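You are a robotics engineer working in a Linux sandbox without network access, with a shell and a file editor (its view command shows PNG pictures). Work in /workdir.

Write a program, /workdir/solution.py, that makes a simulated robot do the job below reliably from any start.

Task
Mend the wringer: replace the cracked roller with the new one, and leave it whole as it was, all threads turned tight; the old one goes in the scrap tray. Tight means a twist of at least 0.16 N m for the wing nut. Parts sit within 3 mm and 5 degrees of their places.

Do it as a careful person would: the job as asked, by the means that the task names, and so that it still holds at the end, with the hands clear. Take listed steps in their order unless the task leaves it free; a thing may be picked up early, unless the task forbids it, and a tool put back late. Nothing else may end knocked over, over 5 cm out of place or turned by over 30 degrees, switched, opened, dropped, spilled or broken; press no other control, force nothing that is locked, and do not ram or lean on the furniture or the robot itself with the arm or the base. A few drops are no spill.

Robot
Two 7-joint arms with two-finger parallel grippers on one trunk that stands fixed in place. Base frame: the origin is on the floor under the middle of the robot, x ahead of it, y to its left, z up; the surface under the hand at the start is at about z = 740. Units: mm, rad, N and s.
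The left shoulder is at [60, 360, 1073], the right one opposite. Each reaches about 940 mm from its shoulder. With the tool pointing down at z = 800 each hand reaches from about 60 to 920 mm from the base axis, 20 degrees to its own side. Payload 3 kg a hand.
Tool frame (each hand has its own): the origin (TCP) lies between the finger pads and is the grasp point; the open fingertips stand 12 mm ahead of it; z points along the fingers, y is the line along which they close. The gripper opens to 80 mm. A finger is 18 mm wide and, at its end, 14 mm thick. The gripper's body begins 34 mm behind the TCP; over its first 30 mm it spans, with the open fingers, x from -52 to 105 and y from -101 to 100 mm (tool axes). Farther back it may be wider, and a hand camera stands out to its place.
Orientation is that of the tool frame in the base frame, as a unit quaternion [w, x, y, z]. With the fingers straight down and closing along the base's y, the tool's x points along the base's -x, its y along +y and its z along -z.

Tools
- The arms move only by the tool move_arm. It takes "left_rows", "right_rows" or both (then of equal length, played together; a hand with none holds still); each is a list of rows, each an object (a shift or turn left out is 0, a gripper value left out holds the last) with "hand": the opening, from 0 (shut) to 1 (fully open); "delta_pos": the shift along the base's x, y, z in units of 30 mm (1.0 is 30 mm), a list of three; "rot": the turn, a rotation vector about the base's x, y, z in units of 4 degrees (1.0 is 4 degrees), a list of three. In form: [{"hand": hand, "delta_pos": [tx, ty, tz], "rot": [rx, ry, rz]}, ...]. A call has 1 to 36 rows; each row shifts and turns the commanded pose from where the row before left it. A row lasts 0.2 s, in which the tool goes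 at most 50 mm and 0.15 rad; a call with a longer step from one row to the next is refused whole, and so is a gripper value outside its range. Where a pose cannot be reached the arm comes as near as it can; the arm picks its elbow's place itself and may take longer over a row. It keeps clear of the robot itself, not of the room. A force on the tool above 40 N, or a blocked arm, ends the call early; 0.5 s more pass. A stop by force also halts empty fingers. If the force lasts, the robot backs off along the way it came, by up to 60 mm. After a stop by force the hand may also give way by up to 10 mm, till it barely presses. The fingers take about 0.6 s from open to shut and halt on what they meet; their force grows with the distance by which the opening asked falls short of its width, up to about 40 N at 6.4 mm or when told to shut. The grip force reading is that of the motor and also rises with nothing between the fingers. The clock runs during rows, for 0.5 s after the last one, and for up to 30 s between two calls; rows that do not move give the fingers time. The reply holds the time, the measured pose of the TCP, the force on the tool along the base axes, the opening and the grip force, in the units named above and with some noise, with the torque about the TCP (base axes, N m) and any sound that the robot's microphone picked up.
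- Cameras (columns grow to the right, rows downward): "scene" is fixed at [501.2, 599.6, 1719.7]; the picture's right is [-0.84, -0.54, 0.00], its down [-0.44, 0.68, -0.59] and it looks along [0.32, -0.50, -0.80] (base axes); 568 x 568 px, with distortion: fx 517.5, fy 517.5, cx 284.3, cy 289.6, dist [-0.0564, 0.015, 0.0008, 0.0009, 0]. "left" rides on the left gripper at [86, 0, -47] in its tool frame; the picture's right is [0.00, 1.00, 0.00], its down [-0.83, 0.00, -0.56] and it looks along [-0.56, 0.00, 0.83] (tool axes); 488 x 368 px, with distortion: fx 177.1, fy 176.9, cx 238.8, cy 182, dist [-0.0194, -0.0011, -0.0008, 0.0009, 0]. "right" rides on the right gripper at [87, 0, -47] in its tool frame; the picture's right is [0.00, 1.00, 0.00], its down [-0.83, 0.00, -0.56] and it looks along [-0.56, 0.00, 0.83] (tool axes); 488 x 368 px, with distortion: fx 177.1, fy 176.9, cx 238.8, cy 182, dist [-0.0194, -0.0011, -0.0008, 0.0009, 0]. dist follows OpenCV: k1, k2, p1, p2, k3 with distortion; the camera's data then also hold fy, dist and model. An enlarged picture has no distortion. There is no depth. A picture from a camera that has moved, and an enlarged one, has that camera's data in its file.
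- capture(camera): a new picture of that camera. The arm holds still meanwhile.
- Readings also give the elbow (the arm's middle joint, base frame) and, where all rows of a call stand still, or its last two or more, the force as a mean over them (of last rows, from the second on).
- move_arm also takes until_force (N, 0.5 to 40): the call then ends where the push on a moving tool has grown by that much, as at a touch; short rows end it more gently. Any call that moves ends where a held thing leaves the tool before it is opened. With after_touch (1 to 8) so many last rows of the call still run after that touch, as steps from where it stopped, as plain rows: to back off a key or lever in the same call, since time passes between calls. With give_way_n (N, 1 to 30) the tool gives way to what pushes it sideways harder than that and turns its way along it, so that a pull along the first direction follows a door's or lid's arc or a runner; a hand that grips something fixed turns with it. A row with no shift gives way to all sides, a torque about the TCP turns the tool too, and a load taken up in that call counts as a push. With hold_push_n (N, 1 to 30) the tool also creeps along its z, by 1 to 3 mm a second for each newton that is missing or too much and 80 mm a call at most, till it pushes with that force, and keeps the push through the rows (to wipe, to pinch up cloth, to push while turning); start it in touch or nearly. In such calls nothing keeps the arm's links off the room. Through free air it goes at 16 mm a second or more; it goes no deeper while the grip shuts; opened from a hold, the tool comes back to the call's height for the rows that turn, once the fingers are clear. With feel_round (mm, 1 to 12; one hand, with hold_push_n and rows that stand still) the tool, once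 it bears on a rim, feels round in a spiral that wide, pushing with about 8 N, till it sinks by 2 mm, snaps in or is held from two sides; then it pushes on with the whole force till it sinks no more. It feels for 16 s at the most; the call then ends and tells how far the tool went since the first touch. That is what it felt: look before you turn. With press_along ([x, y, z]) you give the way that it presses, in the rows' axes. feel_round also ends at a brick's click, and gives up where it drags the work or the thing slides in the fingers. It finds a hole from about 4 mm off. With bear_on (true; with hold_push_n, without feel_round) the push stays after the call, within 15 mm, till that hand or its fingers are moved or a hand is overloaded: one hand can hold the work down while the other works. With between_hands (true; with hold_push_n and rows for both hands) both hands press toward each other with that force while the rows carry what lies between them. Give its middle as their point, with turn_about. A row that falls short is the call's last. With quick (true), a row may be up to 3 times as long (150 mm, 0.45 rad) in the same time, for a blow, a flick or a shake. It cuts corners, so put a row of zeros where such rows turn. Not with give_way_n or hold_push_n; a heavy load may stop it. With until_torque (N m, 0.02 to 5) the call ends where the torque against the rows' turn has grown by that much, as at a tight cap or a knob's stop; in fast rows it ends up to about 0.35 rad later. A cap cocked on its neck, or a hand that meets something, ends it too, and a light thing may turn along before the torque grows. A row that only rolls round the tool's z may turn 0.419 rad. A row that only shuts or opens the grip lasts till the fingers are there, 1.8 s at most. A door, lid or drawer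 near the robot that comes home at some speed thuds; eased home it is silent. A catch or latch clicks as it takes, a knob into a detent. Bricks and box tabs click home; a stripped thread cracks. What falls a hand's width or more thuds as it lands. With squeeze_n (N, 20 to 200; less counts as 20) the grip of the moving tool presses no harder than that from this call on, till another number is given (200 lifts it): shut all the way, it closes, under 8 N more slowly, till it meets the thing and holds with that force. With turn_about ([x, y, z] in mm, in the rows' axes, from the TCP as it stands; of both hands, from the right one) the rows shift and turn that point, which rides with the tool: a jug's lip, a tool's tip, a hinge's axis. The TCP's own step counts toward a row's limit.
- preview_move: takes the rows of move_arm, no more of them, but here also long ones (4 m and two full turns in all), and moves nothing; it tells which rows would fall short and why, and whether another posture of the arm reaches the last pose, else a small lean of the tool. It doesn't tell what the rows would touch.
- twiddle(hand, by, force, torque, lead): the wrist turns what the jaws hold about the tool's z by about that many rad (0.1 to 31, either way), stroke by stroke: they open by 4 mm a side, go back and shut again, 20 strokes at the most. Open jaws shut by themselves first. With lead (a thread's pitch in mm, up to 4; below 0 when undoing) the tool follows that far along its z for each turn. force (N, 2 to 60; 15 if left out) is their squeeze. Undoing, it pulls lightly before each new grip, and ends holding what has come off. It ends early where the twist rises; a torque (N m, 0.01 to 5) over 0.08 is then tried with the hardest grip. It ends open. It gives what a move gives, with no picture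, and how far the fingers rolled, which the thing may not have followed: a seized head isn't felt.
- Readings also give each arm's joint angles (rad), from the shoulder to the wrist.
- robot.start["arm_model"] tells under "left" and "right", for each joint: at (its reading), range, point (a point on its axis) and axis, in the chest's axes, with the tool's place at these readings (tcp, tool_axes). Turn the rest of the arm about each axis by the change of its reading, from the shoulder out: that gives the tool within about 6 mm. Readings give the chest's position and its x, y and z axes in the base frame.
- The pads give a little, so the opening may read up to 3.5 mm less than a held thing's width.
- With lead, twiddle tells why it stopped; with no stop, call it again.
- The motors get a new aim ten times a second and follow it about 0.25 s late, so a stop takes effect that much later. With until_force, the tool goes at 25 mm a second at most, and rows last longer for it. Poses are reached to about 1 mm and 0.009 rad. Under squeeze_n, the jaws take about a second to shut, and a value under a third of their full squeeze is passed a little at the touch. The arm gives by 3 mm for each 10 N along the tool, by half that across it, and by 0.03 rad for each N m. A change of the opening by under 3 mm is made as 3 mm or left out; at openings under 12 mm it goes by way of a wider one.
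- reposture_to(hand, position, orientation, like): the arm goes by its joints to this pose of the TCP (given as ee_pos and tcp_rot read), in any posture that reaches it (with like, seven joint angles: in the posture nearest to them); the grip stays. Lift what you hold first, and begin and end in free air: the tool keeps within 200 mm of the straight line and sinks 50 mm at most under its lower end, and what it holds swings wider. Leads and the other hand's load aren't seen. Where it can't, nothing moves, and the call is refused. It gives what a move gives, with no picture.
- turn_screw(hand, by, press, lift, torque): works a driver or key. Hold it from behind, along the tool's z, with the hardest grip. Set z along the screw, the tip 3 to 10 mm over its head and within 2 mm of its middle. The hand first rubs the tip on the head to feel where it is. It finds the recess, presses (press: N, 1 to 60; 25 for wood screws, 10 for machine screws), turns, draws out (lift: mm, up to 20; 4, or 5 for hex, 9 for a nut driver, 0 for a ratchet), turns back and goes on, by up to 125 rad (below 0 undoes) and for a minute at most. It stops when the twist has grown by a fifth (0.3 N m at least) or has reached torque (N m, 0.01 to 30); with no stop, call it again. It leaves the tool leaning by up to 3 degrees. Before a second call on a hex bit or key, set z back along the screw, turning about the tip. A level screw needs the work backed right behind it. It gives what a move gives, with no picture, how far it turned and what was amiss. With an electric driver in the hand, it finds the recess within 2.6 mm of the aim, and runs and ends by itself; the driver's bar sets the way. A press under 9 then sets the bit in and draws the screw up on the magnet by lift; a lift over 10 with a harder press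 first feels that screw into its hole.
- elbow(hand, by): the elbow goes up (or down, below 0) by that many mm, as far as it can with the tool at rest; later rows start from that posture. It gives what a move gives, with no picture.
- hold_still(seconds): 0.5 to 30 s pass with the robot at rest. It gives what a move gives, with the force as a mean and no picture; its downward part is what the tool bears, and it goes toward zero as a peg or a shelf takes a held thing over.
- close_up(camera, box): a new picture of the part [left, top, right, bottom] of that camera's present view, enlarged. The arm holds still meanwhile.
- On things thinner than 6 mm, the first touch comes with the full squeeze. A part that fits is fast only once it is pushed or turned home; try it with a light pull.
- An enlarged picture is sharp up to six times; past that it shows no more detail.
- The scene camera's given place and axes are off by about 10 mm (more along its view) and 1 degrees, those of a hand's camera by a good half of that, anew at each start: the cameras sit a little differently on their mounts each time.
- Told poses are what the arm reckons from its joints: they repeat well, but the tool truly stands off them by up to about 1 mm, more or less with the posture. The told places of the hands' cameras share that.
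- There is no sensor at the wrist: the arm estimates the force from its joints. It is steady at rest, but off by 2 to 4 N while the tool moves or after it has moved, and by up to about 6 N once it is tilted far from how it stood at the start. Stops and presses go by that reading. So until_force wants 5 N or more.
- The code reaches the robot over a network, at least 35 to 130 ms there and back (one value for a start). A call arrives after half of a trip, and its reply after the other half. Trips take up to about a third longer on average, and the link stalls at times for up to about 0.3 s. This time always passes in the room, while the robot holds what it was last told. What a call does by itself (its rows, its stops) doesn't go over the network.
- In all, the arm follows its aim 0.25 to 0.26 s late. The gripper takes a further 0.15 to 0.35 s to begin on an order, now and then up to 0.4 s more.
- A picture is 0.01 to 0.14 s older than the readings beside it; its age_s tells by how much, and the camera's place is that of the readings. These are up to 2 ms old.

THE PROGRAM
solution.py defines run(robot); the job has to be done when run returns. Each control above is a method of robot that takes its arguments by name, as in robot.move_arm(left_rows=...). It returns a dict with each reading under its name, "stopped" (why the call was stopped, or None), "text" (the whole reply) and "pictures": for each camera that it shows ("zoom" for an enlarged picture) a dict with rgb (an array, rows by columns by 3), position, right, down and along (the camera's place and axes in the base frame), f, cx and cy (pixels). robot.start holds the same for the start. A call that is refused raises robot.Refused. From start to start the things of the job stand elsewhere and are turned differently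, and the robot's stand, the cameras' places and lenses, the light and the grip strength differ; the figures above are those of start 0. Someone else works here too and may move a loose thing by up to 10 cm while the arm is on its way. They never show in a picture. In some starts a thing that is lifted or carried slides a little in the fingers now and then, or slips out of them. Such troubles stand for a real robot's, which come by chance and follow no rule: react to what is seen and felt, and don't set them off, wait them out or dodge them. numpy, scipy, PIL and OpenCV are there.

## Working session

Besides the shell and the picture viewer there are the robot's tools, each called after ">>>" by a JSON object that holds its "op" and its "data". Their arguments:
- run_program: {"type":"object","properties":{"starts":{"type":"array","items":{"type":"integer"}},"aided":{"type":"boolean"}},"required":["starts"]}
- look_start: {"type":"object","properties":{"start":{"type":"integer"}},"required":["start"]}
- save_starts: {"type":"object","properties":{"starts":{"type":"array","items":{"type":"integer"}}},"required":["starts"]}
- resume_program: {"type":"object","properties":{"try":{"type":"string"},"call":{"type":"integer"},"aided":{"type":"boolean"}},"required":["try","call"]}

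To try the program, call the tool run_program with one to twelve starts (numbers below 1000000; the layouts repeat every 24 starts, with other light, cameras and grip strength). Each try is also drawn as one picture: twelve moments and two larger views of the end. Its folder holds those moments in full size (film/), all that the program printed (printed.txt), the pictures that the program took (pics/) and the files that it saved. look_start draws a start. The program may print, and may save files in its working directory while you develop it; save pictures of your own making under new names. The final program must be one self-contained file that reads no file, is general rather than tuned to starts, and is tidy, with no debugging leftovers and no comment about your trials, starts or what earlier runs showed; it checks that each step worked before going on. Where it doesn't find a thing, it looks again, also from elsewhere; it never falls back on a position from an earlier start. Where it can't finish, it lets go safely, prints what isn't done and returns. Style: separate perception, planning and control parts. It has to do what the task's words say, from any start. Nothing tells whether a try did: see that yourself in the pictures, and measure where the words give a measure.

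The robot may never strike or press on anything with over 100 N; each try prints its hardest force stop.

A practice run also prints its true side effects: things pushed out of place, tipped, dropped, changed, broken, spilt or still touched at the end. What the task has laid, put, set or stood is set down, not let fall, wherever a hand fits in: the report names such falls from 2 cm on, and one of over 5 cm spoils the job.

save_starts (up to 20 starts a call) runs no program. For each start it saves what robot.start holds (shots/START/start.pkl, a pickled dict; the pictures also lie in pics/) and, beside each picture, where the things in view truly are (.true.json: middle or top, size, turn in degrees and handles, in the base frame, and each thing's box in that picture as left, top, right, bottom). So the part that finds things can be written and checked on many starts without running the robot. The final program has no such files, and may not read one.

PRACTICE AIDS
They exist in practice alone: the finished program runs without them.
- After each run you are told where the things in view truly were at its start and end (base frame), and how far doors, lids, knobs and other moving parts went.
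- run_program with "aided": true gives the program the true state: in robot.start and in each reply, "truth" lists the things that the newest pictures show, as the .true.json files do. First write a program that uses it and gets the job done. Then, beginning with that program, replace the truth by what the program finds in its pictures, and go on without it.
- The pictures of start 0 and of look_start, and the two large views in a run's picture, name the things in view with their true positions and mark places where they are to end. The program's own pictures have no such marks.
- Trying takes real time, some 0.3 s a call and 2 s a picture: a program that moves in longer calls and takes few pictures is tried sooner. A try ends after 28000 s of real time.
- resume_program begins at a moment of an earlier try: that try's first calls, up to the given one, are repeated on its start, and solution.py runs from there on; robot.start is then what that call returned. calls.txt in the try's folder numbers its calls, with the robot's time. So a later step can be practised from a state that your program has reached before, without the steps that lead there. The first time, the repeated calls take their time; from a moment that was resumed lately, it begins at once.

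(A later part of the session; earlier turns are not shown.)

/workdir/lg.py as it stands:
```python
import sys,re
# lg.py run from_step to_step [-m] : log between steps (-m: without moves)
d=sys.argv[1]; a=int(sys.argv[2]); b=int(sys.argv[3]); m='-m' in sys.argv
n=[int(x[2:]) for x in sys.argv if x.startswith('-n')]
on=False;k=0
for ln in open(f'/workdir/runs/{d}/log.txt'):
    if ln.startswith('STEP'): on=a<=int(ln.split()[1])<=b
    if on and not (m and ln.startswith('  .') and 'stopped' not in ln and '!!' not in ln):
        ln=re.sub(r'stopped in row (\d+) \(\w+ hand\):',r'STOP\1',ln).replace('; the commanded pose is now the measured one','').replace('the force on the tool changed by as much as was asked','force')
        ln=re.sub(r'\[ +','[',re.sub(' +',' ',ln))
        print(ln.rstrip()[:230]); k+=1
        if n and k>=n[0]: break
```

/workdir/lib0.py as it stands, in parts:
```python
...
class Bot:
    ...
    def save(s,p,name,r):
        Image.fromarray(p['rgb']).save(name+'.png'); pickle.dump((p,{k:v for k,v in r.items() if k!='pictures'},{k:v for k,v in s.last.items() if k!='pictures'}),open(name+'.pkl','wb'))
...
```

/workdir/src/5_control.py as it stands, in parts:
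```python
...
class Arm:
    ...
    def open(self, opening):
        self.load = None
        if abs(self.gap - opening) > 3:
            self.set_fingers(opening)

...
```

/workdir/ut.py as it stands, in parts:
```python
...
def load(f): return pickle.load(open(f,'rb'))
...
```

```bash
cd /workdir; sed -n 260,620p src/6_job.py
```

```text
            self.travel(arm, backed(pose @ hold.pose, LOOK_BACK))
            part.pose = pose
            if self.confirm(arm, part) and separation(part.pose, pose) < 6:
                if hold.low:
                    part.pose = shift(*part.pose[:2, 3] - pose[:2, 3]) @ pose
                return arm, hold
        raise Setback(f"the {part.name} does not stay where it is seen")

    def close_on(self, arm, part, tool, width, low=False):
        """Brings the open hand round a part, and grips it. Fingers that go low feel for the face beneath."""
        play = arm.hand().shape.bottom(tool) - (part.bottom() if low else self.world.table_height)
        arm.move(backed(tool, 32), step=15)
        if arm.feel(raised(tool, -play - 3.5) if play < 2 else tool):
            if arm.pose[2, 3] > tool[2, 3] + 3:
                self.misses.append(tool)
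                raise Setback(f"the fingers met something beside the {part.name}")
            arm.move(shift(*tool[:2, 3] - arm.aim[:2, 3], -0.3 if low else 0.8) @ arm.aim)
        if not arm.close(width, gently=low):
            part.lost = True
            raise Setback(f"the fingers missed the {part.name}")

    def slide_clear(self, arm, part, hold):
        """Slides a part along the table by its end, to where its middle can be gripped."""
        planner = self.planners[arm]
        way = planner.slide(part, part.pose @ hold.pose, hold.opening, planner.clear_slides(part))[1]
        if way is not None:
            start, part.lost = place_of(arm.pose), True
            arm.feel(shift(*way) @ raised(arm.aim, 1.5), 12)
            part.pose = shift(*(place_of(arm.pose) - start)[:2]) @ part.pose
        self.release(arm)
        self.confirm(arm, part)

    def pick(self, part, to_deliver):
        """Takes a part and lifts it clear; gives the arm that holds it."""
        for _ in range(3):
            arm, hold = self.approach(part, to_deliver)
            self.close_on(arm, part, part.pose @ hold.pose, hold.width, hold.low)
            if hold.lifts:
                break
            self.slide_clear(arm, part, hold)
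        else:
            raise Setback(f"the {part.name} does not come clear")
        arm.load, arm.hold, arm.grip = part, hold, inverse(arm.pose) @ part.pose
        arm.grip[1, 3] = inverse(hold.pose)[1, 3]
        height = 25 if self.world.is_aside(part) else part.kind.entry + 18
        if arm.feel(raised(arm.aim, height), 25):
            arm.open(hold.opening)
            part.lost = True
            raise Setback(f"the {part.name} is stuck")
        self.inspect_grip(arm)
        return arm

    def inspect_grip(self, arm):
        """Measures how the load lies in the fingers; tells whether it could be made out."""
        part = arm.load
        view = arm.look(part.points())
        tool = view.told @ inverse(arm.told_camera)
        part.pose = tool @ arm.grip
        if part.kind is NUT:
            guesses = [part.pose @ turn(Z, angle) for angle in (0, 25, -25)]
            leeway = freedom((1.5, 1, 2), (2, 4, 10))
        else:
            guesses = [tool @ turn(Y, angle) @ arm.grip for angle in (0, 6, -6, 14, -14)]
            leeway = freedom((0.1, 0.5, 2), (0.5, 3, 0.5))
        pose, quality = best_fit([view], part.shape, guesses, leeway, self.world.things(part))
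        if quality < GOOD_SUPPORT:
            return False
        if part.kind is not NUT:
            pose = pose @ shift((inverse(pose) @ tool)[0, 3] - inverse(arm.grip)[0, 3])
        change = to_twist(inverse(part.pose) @ pose)
        if part.kind is NUT or abs(change[2]) > 2 or abs(change[4]) > 2:
            part.pose, arm.grip = pose, inverse(tool) @ pose
        return True

    def hover(self, arm, goal, height):
        """Carries the load to a height above a goal; tells whether it is seen to lie well in the fingers."""
        self.travel(arm, raised(goal, height) @ inverse(arm.grip))
        seen = self.inspect_grip(arm)
        arm.move(raised(goal, height) @ inverse(arm.grip), step=15)
        return seen

    def lower(self, arm, goal, force=7.0):
        """Lowers the load till it bears on something; gives its height above the goal."""
        if not arm.feel(raised(goal, -10) @ inverse(arm.grip), force):
            return -np.inf
        return arm.load.pose[2, 3] - goal[2, 3]

    @staticmethod
    def release(arm):
        arm.open(round(arm.gap + 12))
        arm.move(backed(arm.aim, 25), backed(arm.aim, LOOK_BACK), step=20)

    def park(self, arm):
        """Sets the load down on the table, upright if the hand allows it."""
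        part, planner, opening = arm.load, self.planners[arm], round(arm.gap + 12)
        goal = planner.parking(part, arm.grip, opening)[1]
        if goal is None:
            raise Failure(f"no room on the table for the {part.name}")
        self.hover(arm, goal, 30)
        if self.lower(arm, goal) > 8:
            elsewhere = planner.parking(part, arm.grip, opening, [goal])[1]
            if elsewhere is not None:
                goal = elsewhere
                arm.rise(30)
                self.hover(arm, goal, 30)
                self.lower(arm, goal)
        if arm.hold.low:
            arm.rise(0.8)
        self.release(arm)
        place = shift(*part.pose[:2, 3], self.world.table_height) @ turn(Z, heading(goal))
        part.pose = place @ part.shape.resting(landing(part.kind, goal)[0])
        if (slant(goal) > 5 and not part.kind.round) or not self.confirm(arm, part):
            part.lost = True
            self.search(part)

    def fetch(self, part):
        """Gets a part into a hand that can take it where it is to go; gives that arm and the goal."""
        for _ in range(8):
            arm = self.holder(part) or self.pick(part, to_deliver=True)
            goal = self.planners[arm].arrival(part, arm.grip)[1] if arm.hold.delivers else None
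            if goal is not None:
                return arm, goal
            self.park(arm)
        raise Failure(f"no grip on the {part.name} will do")

    def give_up_grip(self, arm, reason):
        self.park(arm)
        raise Setback(reason)

    # The steps

    def take_off(self, part):
        if part.lost:
            self.search(part)
        if self.holder(part):
            self.park(self.holder(part))
        elif part.kind is NUT and self.world.on_stud(part):
            self.park(self.unscrew(part))
        elif not self.world.is_aside(part):
            self.park(self.pick(part, to_deliver=False))

    def scrap(self, roller):
        world, tray = self.world, self.world.tray
        if roller.lost:
            self.search(roller)
        if not self.holder(roller) and world.in_tray(roller):
            return
        arm, goal = self.fetch(roller)
        view = self.view_from(arm, place_of(tray.pose), (tool_yaw(goal @ inverse(arm.grip)), 56, 250), tray.points())
        if not (view and self.refit([view], tray, [tray.pose], KNOWN)):
            self.search(tray)
            self.send_home(self.robot.other(arm))
        arm, goal = self.fetch(roller)
        self.hover(arm, goal, 40)
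        if self.lower(arm, goal) > 14:
            arm.rise(30)
            self.give_up_grip(arm, "the cracked roller came down on the tray's rim")
        self.release(arm)
        for part in (roller, tray):
            if not self.confirm(arm, part):
                self.search(part)
        if not world.in_tray(roller):
            raise Setback("the cracked roller is not in the tray")

    def sight(self, watcher, part, wishes, leeway):
        """Measures from one end of the wringer how a part stands to it; tells whether both were seen."""
        frame, side, views = self.world.frame, watcher.reach.side, []
        target = transform(frame.pose, (side * 112, 0, 160))
        near = transform(frame.pose, [(side * x, y, z) for x in (30, 160) for y in (-40, 40) for z in (80, 215)])
        for azimuth, dip in wishes:
            view = self.view_from(watcher, target, (heading(frame.pose) - 90 + side * azimuth, dip, 210), near)
            if view:
                view.mount = Mount(view.mount.pose)
                views.append(view)
        if not views:
            return False
        others = self.world.things(part, frame)
        align(views, [frame], {view.mount: freedom(1.5, 0.2) for view in views}, 2, [part, *others])
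        pose, quality = best_fit(views, part.shape, [part.pose], leeway, [frame, *others])
        if min(quality, support(views, [frame], [part, *others])) < GOOD_SUPPORT:
            return False
        part.pose = pose
        return True

    def fit(self, part):
        if part.lost:
            self.search(part)
        if not self.holder(part) and self.world.is_seated(part):
            return
        arm, goal = self.fetch(part)
        watcher, wishes = self.robot.other(arm), ((-85, 40), (-25, 36))
        self.hover(arm, goal, part.kind.entry + 18)
        if not self.sight(watcher, part, wishes, freedom((3, 0.8, 1.5), (0.3, 1, 0.25))):
            self.send_home(watcher)
            self.give_up_grip(arm, f"the {part.name} cannot be made out over the wringer")
        arm.grip = inverse(arm.pose) @ part.pose
        self.insert(arm, goal)
        part.lost = not self.sight(watcher, part, wishes[::-1], freedom(2, (0.5, 1, 0.5)))
        if part.lost or not self.world.is_seated(part):
            raise Setback(f"the {part.name} does not sit in its place")

    def insert(self, arm, goal):
        """Lowers the load into its seat; where it catches on a rim, tries again a little to the side."""
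        part, entry = arm.load, arm.load.kind.entry
        for x, y in ((0, 0), (0.8, 0), (-0.8, 0), (0, 0.8), (0, -0.8), (1.5, 0), (-1.5, 0)):
            aim = shift(*self.world.frame.pose[:3, :3] @ (x, y, 0)) @ goal
            arm.move(raised(aim, entry + 4) @ inverse(arm.grip), step=15)
            height = self.lower(arm, aim)
            if 2.5 < height < entry - 20:
                height = self.lower(arm, aim, 10)
            if height < 2.5:
                return self.release(arm)
            arm.rise(entry + 6 - height)
        raise Setback(f"the {part.name} does not go in")

    # Wing nuts

    def nut_arm(self, nut):
        return next(arm for arm in self.robot.arms if self.planners[arm].serves(nut))

    def nut_height(self, nut):
        return nut.pose[2, 3] - self.world.seat_of(nut)[2, 3]

    def nut_grasp(self, nut, twist):
        """The upright tool pose with this twist on a nut's stud, its fingertips just over the bar."""
        place = shift(*nut.pose[:2, 3], self.world.seat_of(nut)[2, 3] + 3.5)
        return self.nut_arm(nut).reach.twisted(place @ DOWN, twist)

    def take_hold(self, nut, way):
        """Measures a nut on its stud from two sides and grips it for turning one way (1 undoes).

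        Gives the angle of the first stroke.
        """
        arm = self.nut_arm(nut)
        sense = way * arm.reach.side
        self.send_home(self.robot.other(arm))
        arm.open(NUT_OPENING)
        self.travel(arm, raised(self.nut_grasp(nut, 90 * sense), 55))
        views = [arm.look(nut.points())]
        arm.roll(-180 * way)
        views.append(arm.look(nut.points()))
        guesses = [nut.pose @ turn(Z, angle) for angle in range(0, 180, 30)]
        if not self.refit(views, nut, guesses, ((1, 1, 2), (0.3, 0.3, 10))):
            nut.lost = True
            raise Setback(f"the {nut.name} is not seen on its stud")
        self.studs.setdefault(nut, place_of(nut.pose))
        stroke = 50 + (way * (tool_yaw(self.nut_grasp(nut, 90 * sense)) - heading(nut.pose)) - 50) % 180
        self.close_on(arm, nut, self.nut_grasp(nut, (90 - stroke) * sense), NUT.width)
        return stroke

    def stroke(self, nut, angle, step=23.0, **until):
        """Turns the gripped nut along its thread; tells whether the torque in `until` ended that."""
        arm = self.nut_arm(nut)
        start = arm.reach.twist(arm.pose)
        stopped = arm.roll(angle, THREAD_PITCH, step, **until)
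        turned = arm.reach.side * (arm.reach.twist(arm.pose) - start)
        nut.pose = nut.pose @ turn(Z, turned) @ shift(z=THREAD_PITCH * turned / 360)
        return stopped

    def regrip(self, nut, way):
        """Opens, goes back half a turn and grips again."""
        arm = self.nut_arm(nut)
        arm.open(NUT_OPENING)
        arm.roll(-180 * way)
        arm.play([self.nut_grasp(nut, -90 * way * arm.reach.side)])
        if not arm.close(NUT.width):
            nut.lost = True
            raise Setback(f"the fingers missed the {nut.name}")

    def unscrew(self, nut):
        """Undoes a nut till it comes off; gives the arm that holds it."""
        arm, angle = self.nut_arm(nut), self.take_hold(nut, 1)
        while self.nut_height(nut) < NUT.entry + 3:
            self.stroke(nut, angle)
            grip = inverse(arm.pose) @ nut.pose
            if self.nut_height(nut) > NUT.entry - 1.5 and not arm.is_anchored():
                arm.load, arm.hold, arm.grip = nut, Hold(0, inverse(grip), NUT.width, delivers=True), grip
                arm.rise(25)
                self.inspect_grip(arm)
                return arm
            self.regrip(nut, 1)
            angle = 180
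        raise Setback(f"the {nut.name} does not come off")

    def start_thread(self, nut):
        """Sets a nut on the tip of its stud and turns it till the thread has caught."""
        arm, _ = self.fetch(nut)
        stud = shift(*self.studs[nut][:2], self.world.seat_of(nut)[2, 3])
        goal = stud @ turn(Z, heading(arm.reach.twisted(stud @ DOWN, 135 * arm.reach.side) @ arm.grip))
        if not self.hover(arm, goal, NUT.entry + 18):
            self.give_up_grip(arm, f"the {nut.name} does not lie well in the fingers")
        if abs(self.lower(arm, goal, 6) - NUT.entry) > 3:
            raise Setback(f"the {nut.name} is not on the tip of its stud")
        touch = raised(goal, nut.pose[2, 3] - goal[2, 3] - 0.6)
        arm.play([touch @ turn(Z, angle) @ shift(z=THREAD_PITCH * angle / 360) @ inverse(arm.grip)
                  for angle in np.linspace(0, -270, 35)])
        if not arm.is_anchored():
            raise Setback(f"the thread of the {nut.name} did not catch")
        nut.pose = shift(*stud[:2, 3], nut.pose[2, 3]) @ turn(Z, heading(nut.pose))
        arm.open(NUT_OPENING)
        arm.rise(40)

    def screw_on(self, nut):
        """Runs a nut down its stud, almost to the bar."""
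        if nut.lost:
            self.search(nut)
        if self.holder(nut) or not self.world.on_stud(nut):
            self.start_thread(nut)
        arm, angle = self.nut_arm(nut), self.take_hold(nut, -1)
        while not self.stroke(nut, -angle, until_torque=TIGHT_TORQUE) and self.nut_height(nut) > 2.6:
            self.regrip(nut, -1)
            angle = 180
        anchored = arm.is_anchored()
        arm.open(NUT_OPENING)
        arm.rise(40)
        if not anchored:
            nut.lost = True
            raise Setback(f"the {nut.name} is not on its thread")

    def tighten(self, nut):
        """Turns a nut till it resists, and then on by small steps till the twist is there at rest."""
        arm, angle = self.nut_arm(nut), self.take_hold(nut, -1)
        slack = arm.twist_felt()
        while not self.stroke(nut, -angle, 5, until_torque=TIGHT_TORQUE) and self.nut_height(nut) > -3:
            self.regrip(nut, -1)
            angle = 180
        for _ in range(20):
            twist = arm.twist_felt() - slack
            if twist > TIGHT_TORQUE:
                break
            self.stroke(nut, -2)
        arm.open(NUT_OPENING)
        arm.rise(55)
        if self.nut_height(nut) > 1.8 or twist <= TIGHT_TORQUE:
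            raise Setback(f"the {nut.name} is not tight yet")

    def check(self):
        """Takes a last look at the tray and withdraws."""
        roller, tray = self.world.old_roller, self.world.tray
        arm = self.holder(roller) or self.nearest_arm(place_of(tray.pose))
        self.send_home(self.robot.other(arm))
        if not arm.load:
            view = self.view_from(arm, place_of(tray.pose), (0, 64, 260), tray.points())
            for part in (tray, roller):
                if not (view and self.refit([view], part, [part.pose], KNOWN)):
                    self.search(part)
        self.scrap(roller)
        for arm in self.robot.arms:
            self.send_home(arm)


def run(robot):
    Job(robot).run()
```

```bash
cd /workdir; cat harness.py build.py lg2.py ed.py
```

```text
# ---- development harness (not part of the final program) ----
import sys, pickle, time, traceback, os
from PIL import Image
np.set_printoptions(precision=1,suppress=True,linewidth=200)
RESUME=None
_S={'calls':0,'pic':0,'truth':{}}
def _f(p): return f"[{p[0,3]:.1f} {p[1,3]:.1f} {p[2,3]:.1f}|{heading(p):.1f} p{np.degrees(np.arcsin(p[2,0])):.1f} r{np.degrees(np.arcsin(p[2,1])):.1f}]"
def _overlay(v,things,scenery):
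    im=np.clip(np.exp(v.colours)-30,0,255).astype(np.uint8)
    for e in visible_edges([v],things,scenery):
        s=e.spreads(.3); o,c=e.match(s)
        for p,oo,cc,ss in zip(e.pixels,o,c,s):
            cv2.circle(im,tuple(map(int,np.round(p*16))),12,(0,255,255) if cc>0 and abs(oo)<ss else (255,0,255),-1,cv2.LINE_AA,4)
    return im[::-1,::-1]
_call=Robot.call
def _logcall(self,tool,**a):
    r=_call(self,tool,**a); _S['calls']+=1
    for t in r.get('truth') or []: _S['truth'].setdefault(t['name'],{})[t['centre'][1]>_S.get('y0',0) if t['name']=='wing nut' else 0]=t
    if tool=='move_arm':
        h='left' if 'left_rows' in a else 'right'; arm=getattr(self,h); ex=''
        for ln in r['text'].split('\n'):
            if 'sound' in ln or 'heard' in ln or 'reach' in ln: ex+=' !!'+ln[:110]
        print(f"  .{_S['calls']} t{r['time_s']:.0f} {h[0]} n{len(a[h+'_rows'])} {place_of(arm.pose)} y{tool_yaw(arm.pose):.1f} F{arm.reading('force')} Tz{arm.reading('ft_torque')[2]:.2f} g{arm.gap} j7={arm.reading('joint angles')[6]:.2f} {(r['stopped'] or '')[:150]}{ex}")
    if tool=='preview_move' and ('short' in r['text'] or _S.get('pv',0)<1): _S['pv']=1; print('  preview',[k for k in r if k!='text'],r['text'][:330].replace('\n',' '))
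    if tool=='hold_still': print('  . still',r['left_ft_torque'][2],r['right_ft_torque'][2])
    return r
Robot.call=_logcall
_bf=best_fit
def best_fit(views,shape,guesses,leeway,scenery=()):
    t0=time.process_time(); p,q=_bf(views,shape,guesses,leeway,scenery); _S['pic']+=1; n=_S['pic']
    name={id(k.rim or k.shape):nm for nm,k in (('roller',NEW_ROLLER),('yoke',YOKE),('bar',BAR),('nut',NUT),('tray',TRAY),('rack',RACK))}.get(id(shape),'wringer')
    who=sys._getframe(1).f_code.co_name; who=sys._getframe(3).f_code.co_name if who=='match' else who
    if p is not None:
        print(f"  fit{n} {who} {name} q={q:.2f} {_f(p)} from {_f(guesses[0])} n{len(guesses)} {time.process_time()-t0:.1f}s")
        if who not in('calibrate','fit_spotted','first_look') or q<0.6 and name=='wringer':
            Image.fromarray(np.concatenate([_overlay(v,[Thing(shape,p)],scenery) for v in views],1)).save(f'fit{n}.jpg',quality=90)
            def light(v):
                w=object.__new__(View); w.__dict__.update(v.__dict__); w.colours=v.colours.astype(np.float16); w.hands=[(t.shape.prisms,t.pose) for t in v.hands]; w.mount=v.mount.pose; return w.__dict__
            pickle.dump(([light(v) for v in views],name,guesses,leeway,[(t.shape.prisms,t.pose) for t in scenery],p,q),open(f'fit{n}.pkl','wb'))
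    return p,q
_cal=calibrate
def calibrate(views,wringer,mount):
    q=_cal(views,wringer,mount); print(f'CAL q={q:.2f}',_f(wringer.pose),np.round(to_twist(mount.pose),2).tolist()); return q
def _state(job):
    w=job.world
    return dict(calls=_S['calls'],poses=[t.pose for t in _all(w)],table=w.table and w.table.__dict__,mounts=[a.lens.mount.pose for a in job.robot.arms],
                studs=[job.studs.get(n) for n in w.nuts],start=_S['start'],kept=w.kept_free)
def _all(w): return [w.frame,*w.built_in,w.new_roller,w.tray,w.rack,w.crank]
_persist=Job.persist
def _logpersist(self,name,step,part):
    k=_S['k']=_S.get('k',-1)+1
    if RESUME and k<RESUME[1]: return
    if STOP and k>=STOP: return
    print(f"STEP {k} {name} call {_S['calls']} t={self.robot.readings['time_s']}")
    if k: pickle.dump(_state(self),open(f'state{k}.pkl','wb'))
    _persist(self,name,step,part)
    _S['y0']=self.world.frame.pose[1,3]
    if part is not None:
        nm='wing nut' if part.kind is NUT else part.name
        print('   done',_f(part.pose),'truth',[(t['centre'],t['yaw'],t['tilt']) for t in _S['truth'].get(nm,{}).values()])
Job.persist=_logpersist
STOP=None
SEQ=None
DRILL=None
_steps=Job.steps
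def _seqsteps(self):
    s=_steps(self); return [s[k] for k in SEQ] if SEQ else s
Job.steps=_seqsteps
_play=Arm.play
def _drillplay(self,poses,**until):
    part=self.load
    if DRILL and part and len(poses)>4 and sys._getframe(2).f_code.co_name in('travel','view_from') and _S.get('dropped')!=_S['k']:
        rng=_S.setdefault('rng',np.random.default_rng(int(abs(_S['start']['left_ee_pos'][0]*10+_S['start']['right_ee_pos'][1]*1e4))+DRILL[2]))
        if rng.random()<DRILL[part.kind is not NUT]/100:
            _S['dropped']=_S['k']; n=rng.integers(2,len(poses)-1)
            _play(self,poses[:n]); print('DRILL drop',part.name,_f(part.pose))
            tw=poses[n]@turn(X,rng.uniform(-8,8))@turn(Y,rng.uniform(-8,8)) if part.kind is NUT else poses[n]
            rows=self.rows([poses[n-1],poses[n-1],poses[n-1],tw,tw,tw]); rows[self.name+'_rows'][0]['hand']=(self.gap+16)/80
            try: self.robot.call('move_arm',**rows)
            except Setback as e: print('drill',e)
            self.aim=self.pose; self.set_fingers(0); self.follow_load()
            poses=poses[n:]
    return _play(self,poses,**until)
Arm.play=_drillplay
def run(robot):
    out=sys.stdout; sys.stdout=open('log.txt','w',buffering=1)
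    try:
        if RESUME:
            st=pickle.load(open(f'/workdir/runs/{RESUME[0]}/state{RESUME[1]}.pkl','rb')); now=dict(robot.start)
            class P:
                start=st['start']
                def __getattr__(s,k): return getattr(robot,k)
            job=Job(P()); job.robot.readings.update(now); _S['calls']=st['calls']; _S['start']=st['start']
            for t,p in zip(_all(job.world),st['poses']): t.pose=p
            job.world.table=object.__new__(TableTop); job.world.table.__dict__.update(st['table'])
            for a,m in zip(job.robot.arms,st['mounts']): a.lens.mount.pose=m
            for a in job.robot.arms: a.aim=a.pose
            job.world.kept_free=st.get('kept',[])
            job.studs={n:s for n,s in zip(job.world.nuts,st['studs']) if s is not None}
        else:
            _S['start']=dict(robot.start); job=Job(robot)
        job.run()
    except Exception:
        traceback.print_exc(file=sys.stdout); print('CRASH')
    sys.stdout=out
    for ln in open('log.txt'):
        if ln.startswith(('Setback','Stopped','The ','CRASH','DRILL')): print(ln.rstrip()[:200])
import sys,glob
s=''.join(open(f).read() for f in sorted(glob.glob('/workdir/src/[0-9]*.py')))
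a=sys.argv[1:]
if a[:1]!=['final']:
    h=open('/workdir/harness.py').read()
    for x in a:
        k,v=x.split('=')
        if k=='resume':
            d,n=v.split(':'); h=h.replace('RESUME=None',f'RESUME=({d!r},{n})')
            import pickle; print('resume at call',pickle.load(open(f'/workdir/runs/{d}/state{n}.pkl','rb'))['calls'])
        if k in('seq','drill'): h=h.replace(k.upper()+'=None',f'{k.upper()}=[{v}]')
        if k=='stop': h=h.replace('STOP=None',f'STOP={v}')
    s+=h
open('/workdir/solution.py','w').write(s); compile(s,'solution.py','exec'); print(len(s.split('\n')),'lines')
import sys,re,subprocess
# compact: hides weak sightings
out=subprocess.run(['python3','lg.py',*sys.argv[1:]],capture_output=True,text=True).stdout
for ln in out.split('\n'):
    m=re.search(r'(sightings|fit_spotted) \w+ q=(\d\.\d+)',ln)
    if m and float(m.group(2))<0.52: continue
    ln=re.sub(r' j7=\S+','',ln); ln=re.sub(r' Tz\S+','',ln); ln=re.sub(r' n\d+ \d+\.\ds$','',ln); ln=re.sub(r'; the commanded.*?(!!|$)',r' \1',ln)
    print(ln[:170])
def sub(f,a,b):
    f={'1':'src/1_geometry.py','2':'src/2_parts.py','3':'src/3_perception.py','4':'src/4_planning.py','5':'src/5_control.py','6':'src/6_job.py'}.get(f,f)
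    s=open(f).read(); assert s.count(a)==1,(f,a,s.count(a)); open(f,'w').write(s.replace(a,b))
def between(f,a,b,new):
    f={'1':'src/1_geometry.py','2':'src/2_parts.py','3':'src/3_perception.py','4':'src/4_planning.py','5':'src/5_control.py','6':'src/6_job.py'}.get(f,f)
    s=open(f).read(); assert s.count(a)==1,(f,a,s.count(a)); i=s.index(a); j=s.index(b,i+1) if b else len(s); open(f,'w').write(s[:i]+new+s[j:])
```

```bash
cd /workdir; grep -n "fit\|CAL" runs/025_start26/log.txt | tail -22 | cut -c1-200; echo; grep -n "fit_spotted roller" runs/022_start26/log.txt runs/024_start26/log.txt 2>/dev/null | cut -c1-220; ls runs/025_start26 runs/025_start26/pics | head -80
```

```text
19:  fit8 calibrate wringer q=0.92 [768.7 43.4 735.3|89.9 p-0.0 r0.2] from [769.3 54.9 740.0|89.9 p0.0 r0.0] n1 0.6s
20:CAL q=0.90 [769.5 49.4 739.2|90.0 p-0.0 r-0.0] [-6.66, 2.11, -3.43, 0.12, 0.15, -0.11]
28:  fit9 calibrate wringer q=0.90 [776.8 47.9 737.5|90.2 p0.0 r0.3] from [769.5 49.4 739.2|90.0 p-0.0 r-0.0] n1 0.3s
29:  fit10 calibrate wringer q=0.86 [778.2 53.2 740.7|90.2 p-0.3 r-0.2] from [769.5 49.4 739.2|90.0 p-0.0 r-0.0] n1 0.4s
30:  fit11 calibrate wringer q=0.92 [775.0 55.1 735.9|90.3 p-0.2 r-0.1] from [769.5 49.4 739.2|90.0 p-0.0 r-0.0] n1 0.6s
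31:  fit12 calibrate wringer q=0.90 [767.8 57.7 739.1|90.0 p-0.1 r-0.6] from [769.5 49.4 739.2|90.0 p-0.0 r-0.0] n1 0.5s
32:  fit13 calibrate wringer q=0.94 [765.2 49.1 735.4|90.3 p0.1 r-0.7] from [769.5 49.4 739.2|90.0 p-0.0 r-0.0] n1 0.3s
33:  fit14 calibrate wringer q=0.84 [764.0 46.0 736.6|90.3 p0.2 r-0.4] from [769.5 49.4 739.2|90.0 p-0.0 r-0.0] n1 0.6s
34:CAL q=0.88 [770.8 49.6 741.3|90.0 p0.1 r-0.2] [-4.85, -4.64, -7.16, -0.25, 0.19, 0.36]
36:  fit15 fit_spotted roller q=0.48 [1091.1 261.8 762.9|95.6 p2.1 r0.3] from [1149.5 462.8 762.2|36.1 p0.0 r0.0] n2 0.1s
37:  fit16 fit_spotted roller q=0.42 [803.6 -284.6 763.2|27.1 p0.3 r-0.4] from [721.7 -293.5 762.2|158.8 p0.0 r0.0] n3 0.2s
38:  fit17 fit_spotted roller q=0.64 [1118.0 475.8 762.1|80.1 p0.3 r0.2] from [1113.0 482.8 762.2|86.6 p0.0 r0.0] n2 0.2s
39:  fit18 fit_spotted roller q=0.51 [654.8 -594.3 762.7|-179.5 p-1.5 r0.1] from [650.5 -584.9 762.2|166.0 p0.0 r0.0] n3 0.2s
40:  fit19 fit_spotted tray q=0.86 [766.9 -241.3 742.1|-178.0 p1.1 r1.5] from [702.5 -224.2 740.2|173.1 p0.0 r0.0] n3 0.2s
41:  fit20 fit_spotted tray q=0.93 [769.3 -282.5 741.0|6.1 p0.4 r0.2] from [778.7 -284.5 740.2|0.0 p0.0 r0.0] n3 0.2s
42:  fit21 fit_spotted tray q=0.64 [1130.9 498.1 739.8|72.5 p-4.2 r0.5] from [826.0 259.8 740.2|173.1 p0.0 r0.0] n3 0.2s
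43:  fit22 fit_spotted tray q=0.95 [768.2 -283.1 739.2|3.9 p1.6 r-0.4] from [779.5 -279.9 740.2|0.0 p0.0 r0.0] n3 0.2s
44:  fit23 fit_spotted rack q=0.85 [805.4 366.1 742.3|0.2 p0.6 r0.1] from [812.5 369.8 740.2|0.0 p0.0 r0.0] n2 0.1s
45:  fit24 fit_spotted rack q=0.57 [637.3 -415.9 740.6|-0.6 p1.4 r0.2] from [632.7 -158.5 740.2|20.0 p0.0 r0.0] n2 0.1s
46:  fit25 fit_spotted rack q=0.72 [806.5 371.2 741.8|0.4 p-0.7 r0.1] from [808.0 369.8 740.2|0.0 p0.0 r0.0] n3 0.2s
47:  fit26 fit_spotted rack q=0.58 [631.3 -424.5 740.2|0.5 p0.9 r0.6] from [633.5 -153.9 740.2|20.0 p0.0 r0.0] n2 0.2s
66:    fits = self.sightings(arm, view, part, place) if view else []

runs/025_start26:
calls.txt
film
film.png
log.txt
pics
printed.txt
solution.py

runs/025_start26/pics:
000_left.json
000_left.png
000_right.json
000_right.png
000_scene.json
000_scene.png
002_left.json
002_left.png
004_right.json
004_right.png
005_scene.json
005_scene.png
010_zoom.json
010_zoom.png
013_zoom.json
013_zoom.png
017_zoom.json
017_zoom.png
020_zoom.json
020_zoom.png
024_zoom.json
024_zoom.png
027_zoom.json
027_zoom.png
030_left.json
030_left.png
033_zoom.json
033_zoom.png
037_zoom.json
037_zoom.png
040_zoom.json
040_zoom.png
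044_zoom.json
044_zoom.png
047_zoom.json
047_zoom.png
051_zoom.json
051_zoom.png
054_right.json
054_right.png
058_left.json
058_left.png
```

```bash
cd /workdir; grep -n "STEP\|Setback\|DRILL\|Stopped" runs/025_start27/log.txt runs/025_start30/log.txt runs/025_start31/log.txt | cut -c1-200; cat lg.py
```

```text
runs/025_start27/log.txt:1:STEP 0 find the wringer call 0 t=0.0
runs/025_start27/log.txt:48:STEP 1 take off the left wing nut call 46 t=66.2
runs/025_start27/log.txt:122:DRILL drop left wing nut [623.6 401.7 870.2|28.2 p0.4 r0.5]
runs/025_start27/log.txt:125:Setback (take off the left wing nut): the left wing nut slipped out of the fingers.
runs/025_start27/log.txt:144:STEP 2 screw on the left wing nut call 134 t=222.8
runs/025_start27/log.txt:155:DRILL drop left wing nut [622.6 376.5 774.4|12.1 p0.1 r62.3]
runs/025_start27/log.txt:158:Setback (screw on the left wing nut): the left wing nut slipped out of the fingers.
runs/025_start27/log.txt:184:Setback (screw on the left wing nut): stopped in row 11 (left hand): the held thing left the tool; the commanded pose is now the measured one.
runs/025_start27/log.txt:268:STEP 3 take off the right wing nut call 248 t=460.4
runs/025_start27/log.txt:343:DRILL drop right wing nut [703.3 -157.7 952.2|-71.1 p-0.5 r-0.6]
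runs/025_start27/log.txt:354:STEP 4 screw on the right wing nut call 331 t=601.6
runs/025_start27/log.txt:365:DRILL drop right wing nut [601.0 -354.0 843.1|104.7 p-0.3 r-0.2]
runs/025_start27/log.txt:368:Setback (screw on the right wing nut): the right wing nut slipped out of the fingers.
runs/025_start27/log.txt:446:STEP 5 take off the left wing nut call 415 t=748.8
runs/025_start27/log.txt:512:STEP 6 screw on the left wing nut call 480 t=855.4
runs/025_start27/log.txt:523:DRILL drop left wing nut [679.7 245.9 957.7|66.7 p0.4 r-0.3]
runs/025_start27/log.txt:526:Setback (screw on the left wing nut): the left wing nut slipped out of the fingers.
runs/025_start27/log.txt:550:Setback (screw on the left wing nut): stopped in row 10 (left hand): the held thing left the tool; the commanded pose is now the measured one.
runs/025_start27/log.txt:556:Setback (screw on the left wing nut): the left hand fell short.
runs/025_start27/log.txt:640:STEP 7 take off the right wing nut call 598 t=1098.9
runs/025_start27/log.txt:692:DRILL drop right wing nut [672.8 -212.7 936.0|107.0 p0.1 r-0.0]
runs/025_start27/log.txt:703:STEP 8 screw on the right wing nut call 658 t=1200.4
runs/025_start27/log.txt:714:DRILL drop right wing nut [636.8 -282.0 957.3|75.3 p0.7 r-0.2]
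runs/025_start30/log.txt:1:STEP 0 find the wringer call 0 t=0.0
runs/025_start30/log.txt:48:STEP 1 take off the left wing nut call 46 t=65.0
runs/025_start30/log.txt:118:Setback (take off the left wing nut): the left wing nut slipped out of the fingers.
runs/025_start30/log.txt:139:STEP 2 screw on the left wing nut call 129 t=209.4
runs/025_start30/log.txt:140:Setback (screw on the left wing nut): no hand can take the left wing nut as it lies.
runs/025_start30/log.txt:157:Setback (screw on the left wing nut): no hand can take the left wing nut as it lies.
runs/025_start30/log.txt:174:Setback (screw on the left wing nut): no hand can take the left wing nut as it lies.
runs/025_start30/log.txt:191:Setback (screw on the left wing nut): no hand can take the left wing nut as it lies.
runs/025_start30/log.txt:208:Setback (screw on the left wing nut): no hand can take the left wing nut as it lies.
runs/025_start30/log.txt:225:Setback (screw on the left wing nut): no hand can take the left wing nut as it lies.
runs/025_start30/log.txt:242:Setback (screw on the left wing nut): no hand can take the left wing nut as it lies.
runs/025_start30/log.txt:259:Setback (screw on the left wing nut): no hand can take the left wing nut as it lies.
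runs/025_start30/log.txt:276:Setback (screw on the left wing nut): no hand can take the left wing nut as it lies.
runs/025_start30/log.txt:293:Setback (screw on the left wing nut): no hand can take the left wing nut as it lies.
runs/025_start30/log.txt:296:Stopped: could not screw on the left wing nut. Not done: screw on the left wing nut; take off the right wing nut; screw on the right wing nut; take off the left wing nut; 
runs/025_start31/log.txt:1:STEP 0 find the wringer call 0 t=0.0
runs/025_start31/log.txt:48:STEP 1 take off the left wing nut call 46 t=66.1
runs/025_start31/log.txt:118:DRILL drop left wing nut [711.8 105.3 953.3|2.4 p0.0 r0.4]
runs/025_start31/log.txt:121:Setback (take off the left wing nut): the left wing nut slipped out of the fingers.
runs/025_start31/log.txt:139:STEP 2 screw on the left wing nut call 130 t=206.2
runs/025_start31/log.txt:140:Setback (screw on the left wing nut): no hand can take the left wing nut as it lies.
runs/025_start31/log.txt:153:Setback (screw on the left wing nut): no hand can take the left wing nut as it lies.
runs/025_start31/log.txt:164:Setback (screw on the left wing nut): no hand can take the left wing nut as it lies.
runs/025_start31/log.txt:175:Setback (screw on the left wing nut): no hand can take the left wing nut as it lies.
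runs/025_start31/log.txt:186:Setback (screw on the left wing nut): no hand can take the left wing nut as it lies.
runs/025_start31/log.txt:200:Setback (screw on the left wing nut): no hand can take the left wing nut as it lies.
runs/025_start31/log.txt:213:Setback (screw on the left wing nut): no hand can take the left wing nut as it lies.
runs/025_start31/log.txt:226:Setback (screw on the left wing nut): no hand can take the left wing nut as it lies.
runs/025_start31/log.txt:237:Setback (screw on the left wing nut): no hand can take the left wing nut as it lies.
runs/025_start31/log.txt:248:Setback (screw on the left wing nut): no hand can take the left wing nut as it lies.
runs/025_start31/log.txt:251:Stopped: could not screw on the left wing nut. Not done: screw on the left wing nut; take off the right wing nut; screw on the right wing nut; take off the left wing nut; 
import sys,re
# lg.py run from_step to_step [-m] : log between steps (-m: without moves)
d=sys.argv[1]; a=int(sys.argv[2]); b=int(sys.argv[3]); m='-m' in sys.argv
n=[int(x[2:]) for x in sys.argv if x.startswith('-n')]
on=False;k=0
for ln in open(f'/workdir/runs/{d}/log.txt'):
    if ln.startswith('STEP'): on=a<=int(ln.split()[1])<=b
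    if on and not (m and ln.startswith('  .') and 'stopped' not in ln and '!!' not in ln):
        ln=re.sub(r'stopped in row (\d+) \(\w+ hand\):',r'STOP\1',ln).replace('; the commanded pose is now the measured one','').replace('the force on the tool changed by as much as was asked','force')
        ln=re.sub(r'\[ +','[',re.sub(' +',' ',ln))
        print(ln.rstrip()[:230]); k+=1
        if n and k>=n[0]: break
```

```bash
cd /workdir; python3 -c "
from PIL import Image
ims=[Image.open('runs/025_start26/pics/'+n).convert('RGB') for n in ('002_left.png','004_right.png','030_left.png','054_right.png','058_left.png')]
W=Image.new('RGB',(488*3,368*2))
for i,im in enumerate(ims): W.paste(im.rotate(180),(488*(i%3),368*(i//3)))
W.paste(Image.open('runs/025_start26/pics/005_scene.png').resize((368,368)),(976,368))
W.save('v/a.png')"; grep -h "new roller" -A0 shots/2/pics/*scene.true.json | head -3; python3 -c "
import json
for t in json.load(open('shots/2/pics/000_scene.true.json')): print(t)" 2>/dev/null | cut -c1-250
```

```text
{"time_s": 0.0, "things": [{"name": "new roller", "centre": [576.0, 403.0, 762.0], "size": [244.0, 44.0, 44.0], "yaw": -85.0, "tilt": 32, "foot_top_z": [732.0, 792.0], "box": [387, 372, 416, 489]}, {"name": "bearing yoke", "centre": [770.0, 50.0, 875.0], "size": [246.0, 26.0, 46.0], "yaw": -90.0, "tilt": 0, "foot_top_z": [852.0, 898.0]}, {"name": "pressure bar", "centre": [770.0, 50.0, 906.0], "size": [304.0, 34.0, 16.0], "yaw": -90.0, "tilt": 0, "foot_top_z": [898.0, 914.0], "box": [303, 183, 339, 281]}, {"name": "wing nut", "centre": [770.0, 184.0, 926.0], "size": [42.0, 18.0, 22.0], "yaw": -90.0, "tilt": 0, "foot_top_z": [915.0, 937.0], "box": [308, 252, 318, 270]}, {"name": "wing nut", "centre": [770.0, -84.0, 926.0], "size": [42.0, 18.0, 22.0],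 "yaw": -90.0, "tilt": 0, "foot_top_z": [915.0, 937.0], "box": [327, 175, 335, 191]}, {"name": "cracked roller", "centre": [770.0, 50.0, 844.0], "size": [244.0, 44.0, 44.0], "yaw": -90.0, "tilt": 0, "foot_top_z": [822.0, 866.0], "box": [323, 219, 337, 273]}, {"name": "scrap", "top": [773.0, -282.0, 744.0], "size": [284.0, 94.0], "yaw": 5.0}, {"name": "wringer crank", "centre": [770.0, 32.0, 797.0], "handles": [[770.0, -150.0, 756.0]], "moves": "turns", "axis": [0.0, -1.0, 0.0], "pivot": [770.0, 50.0, 800.0], "now": 0.0, "shut_open": [0.0, 360.0], "box": [328, 237, 336, 276]}]}
time_s
things
```

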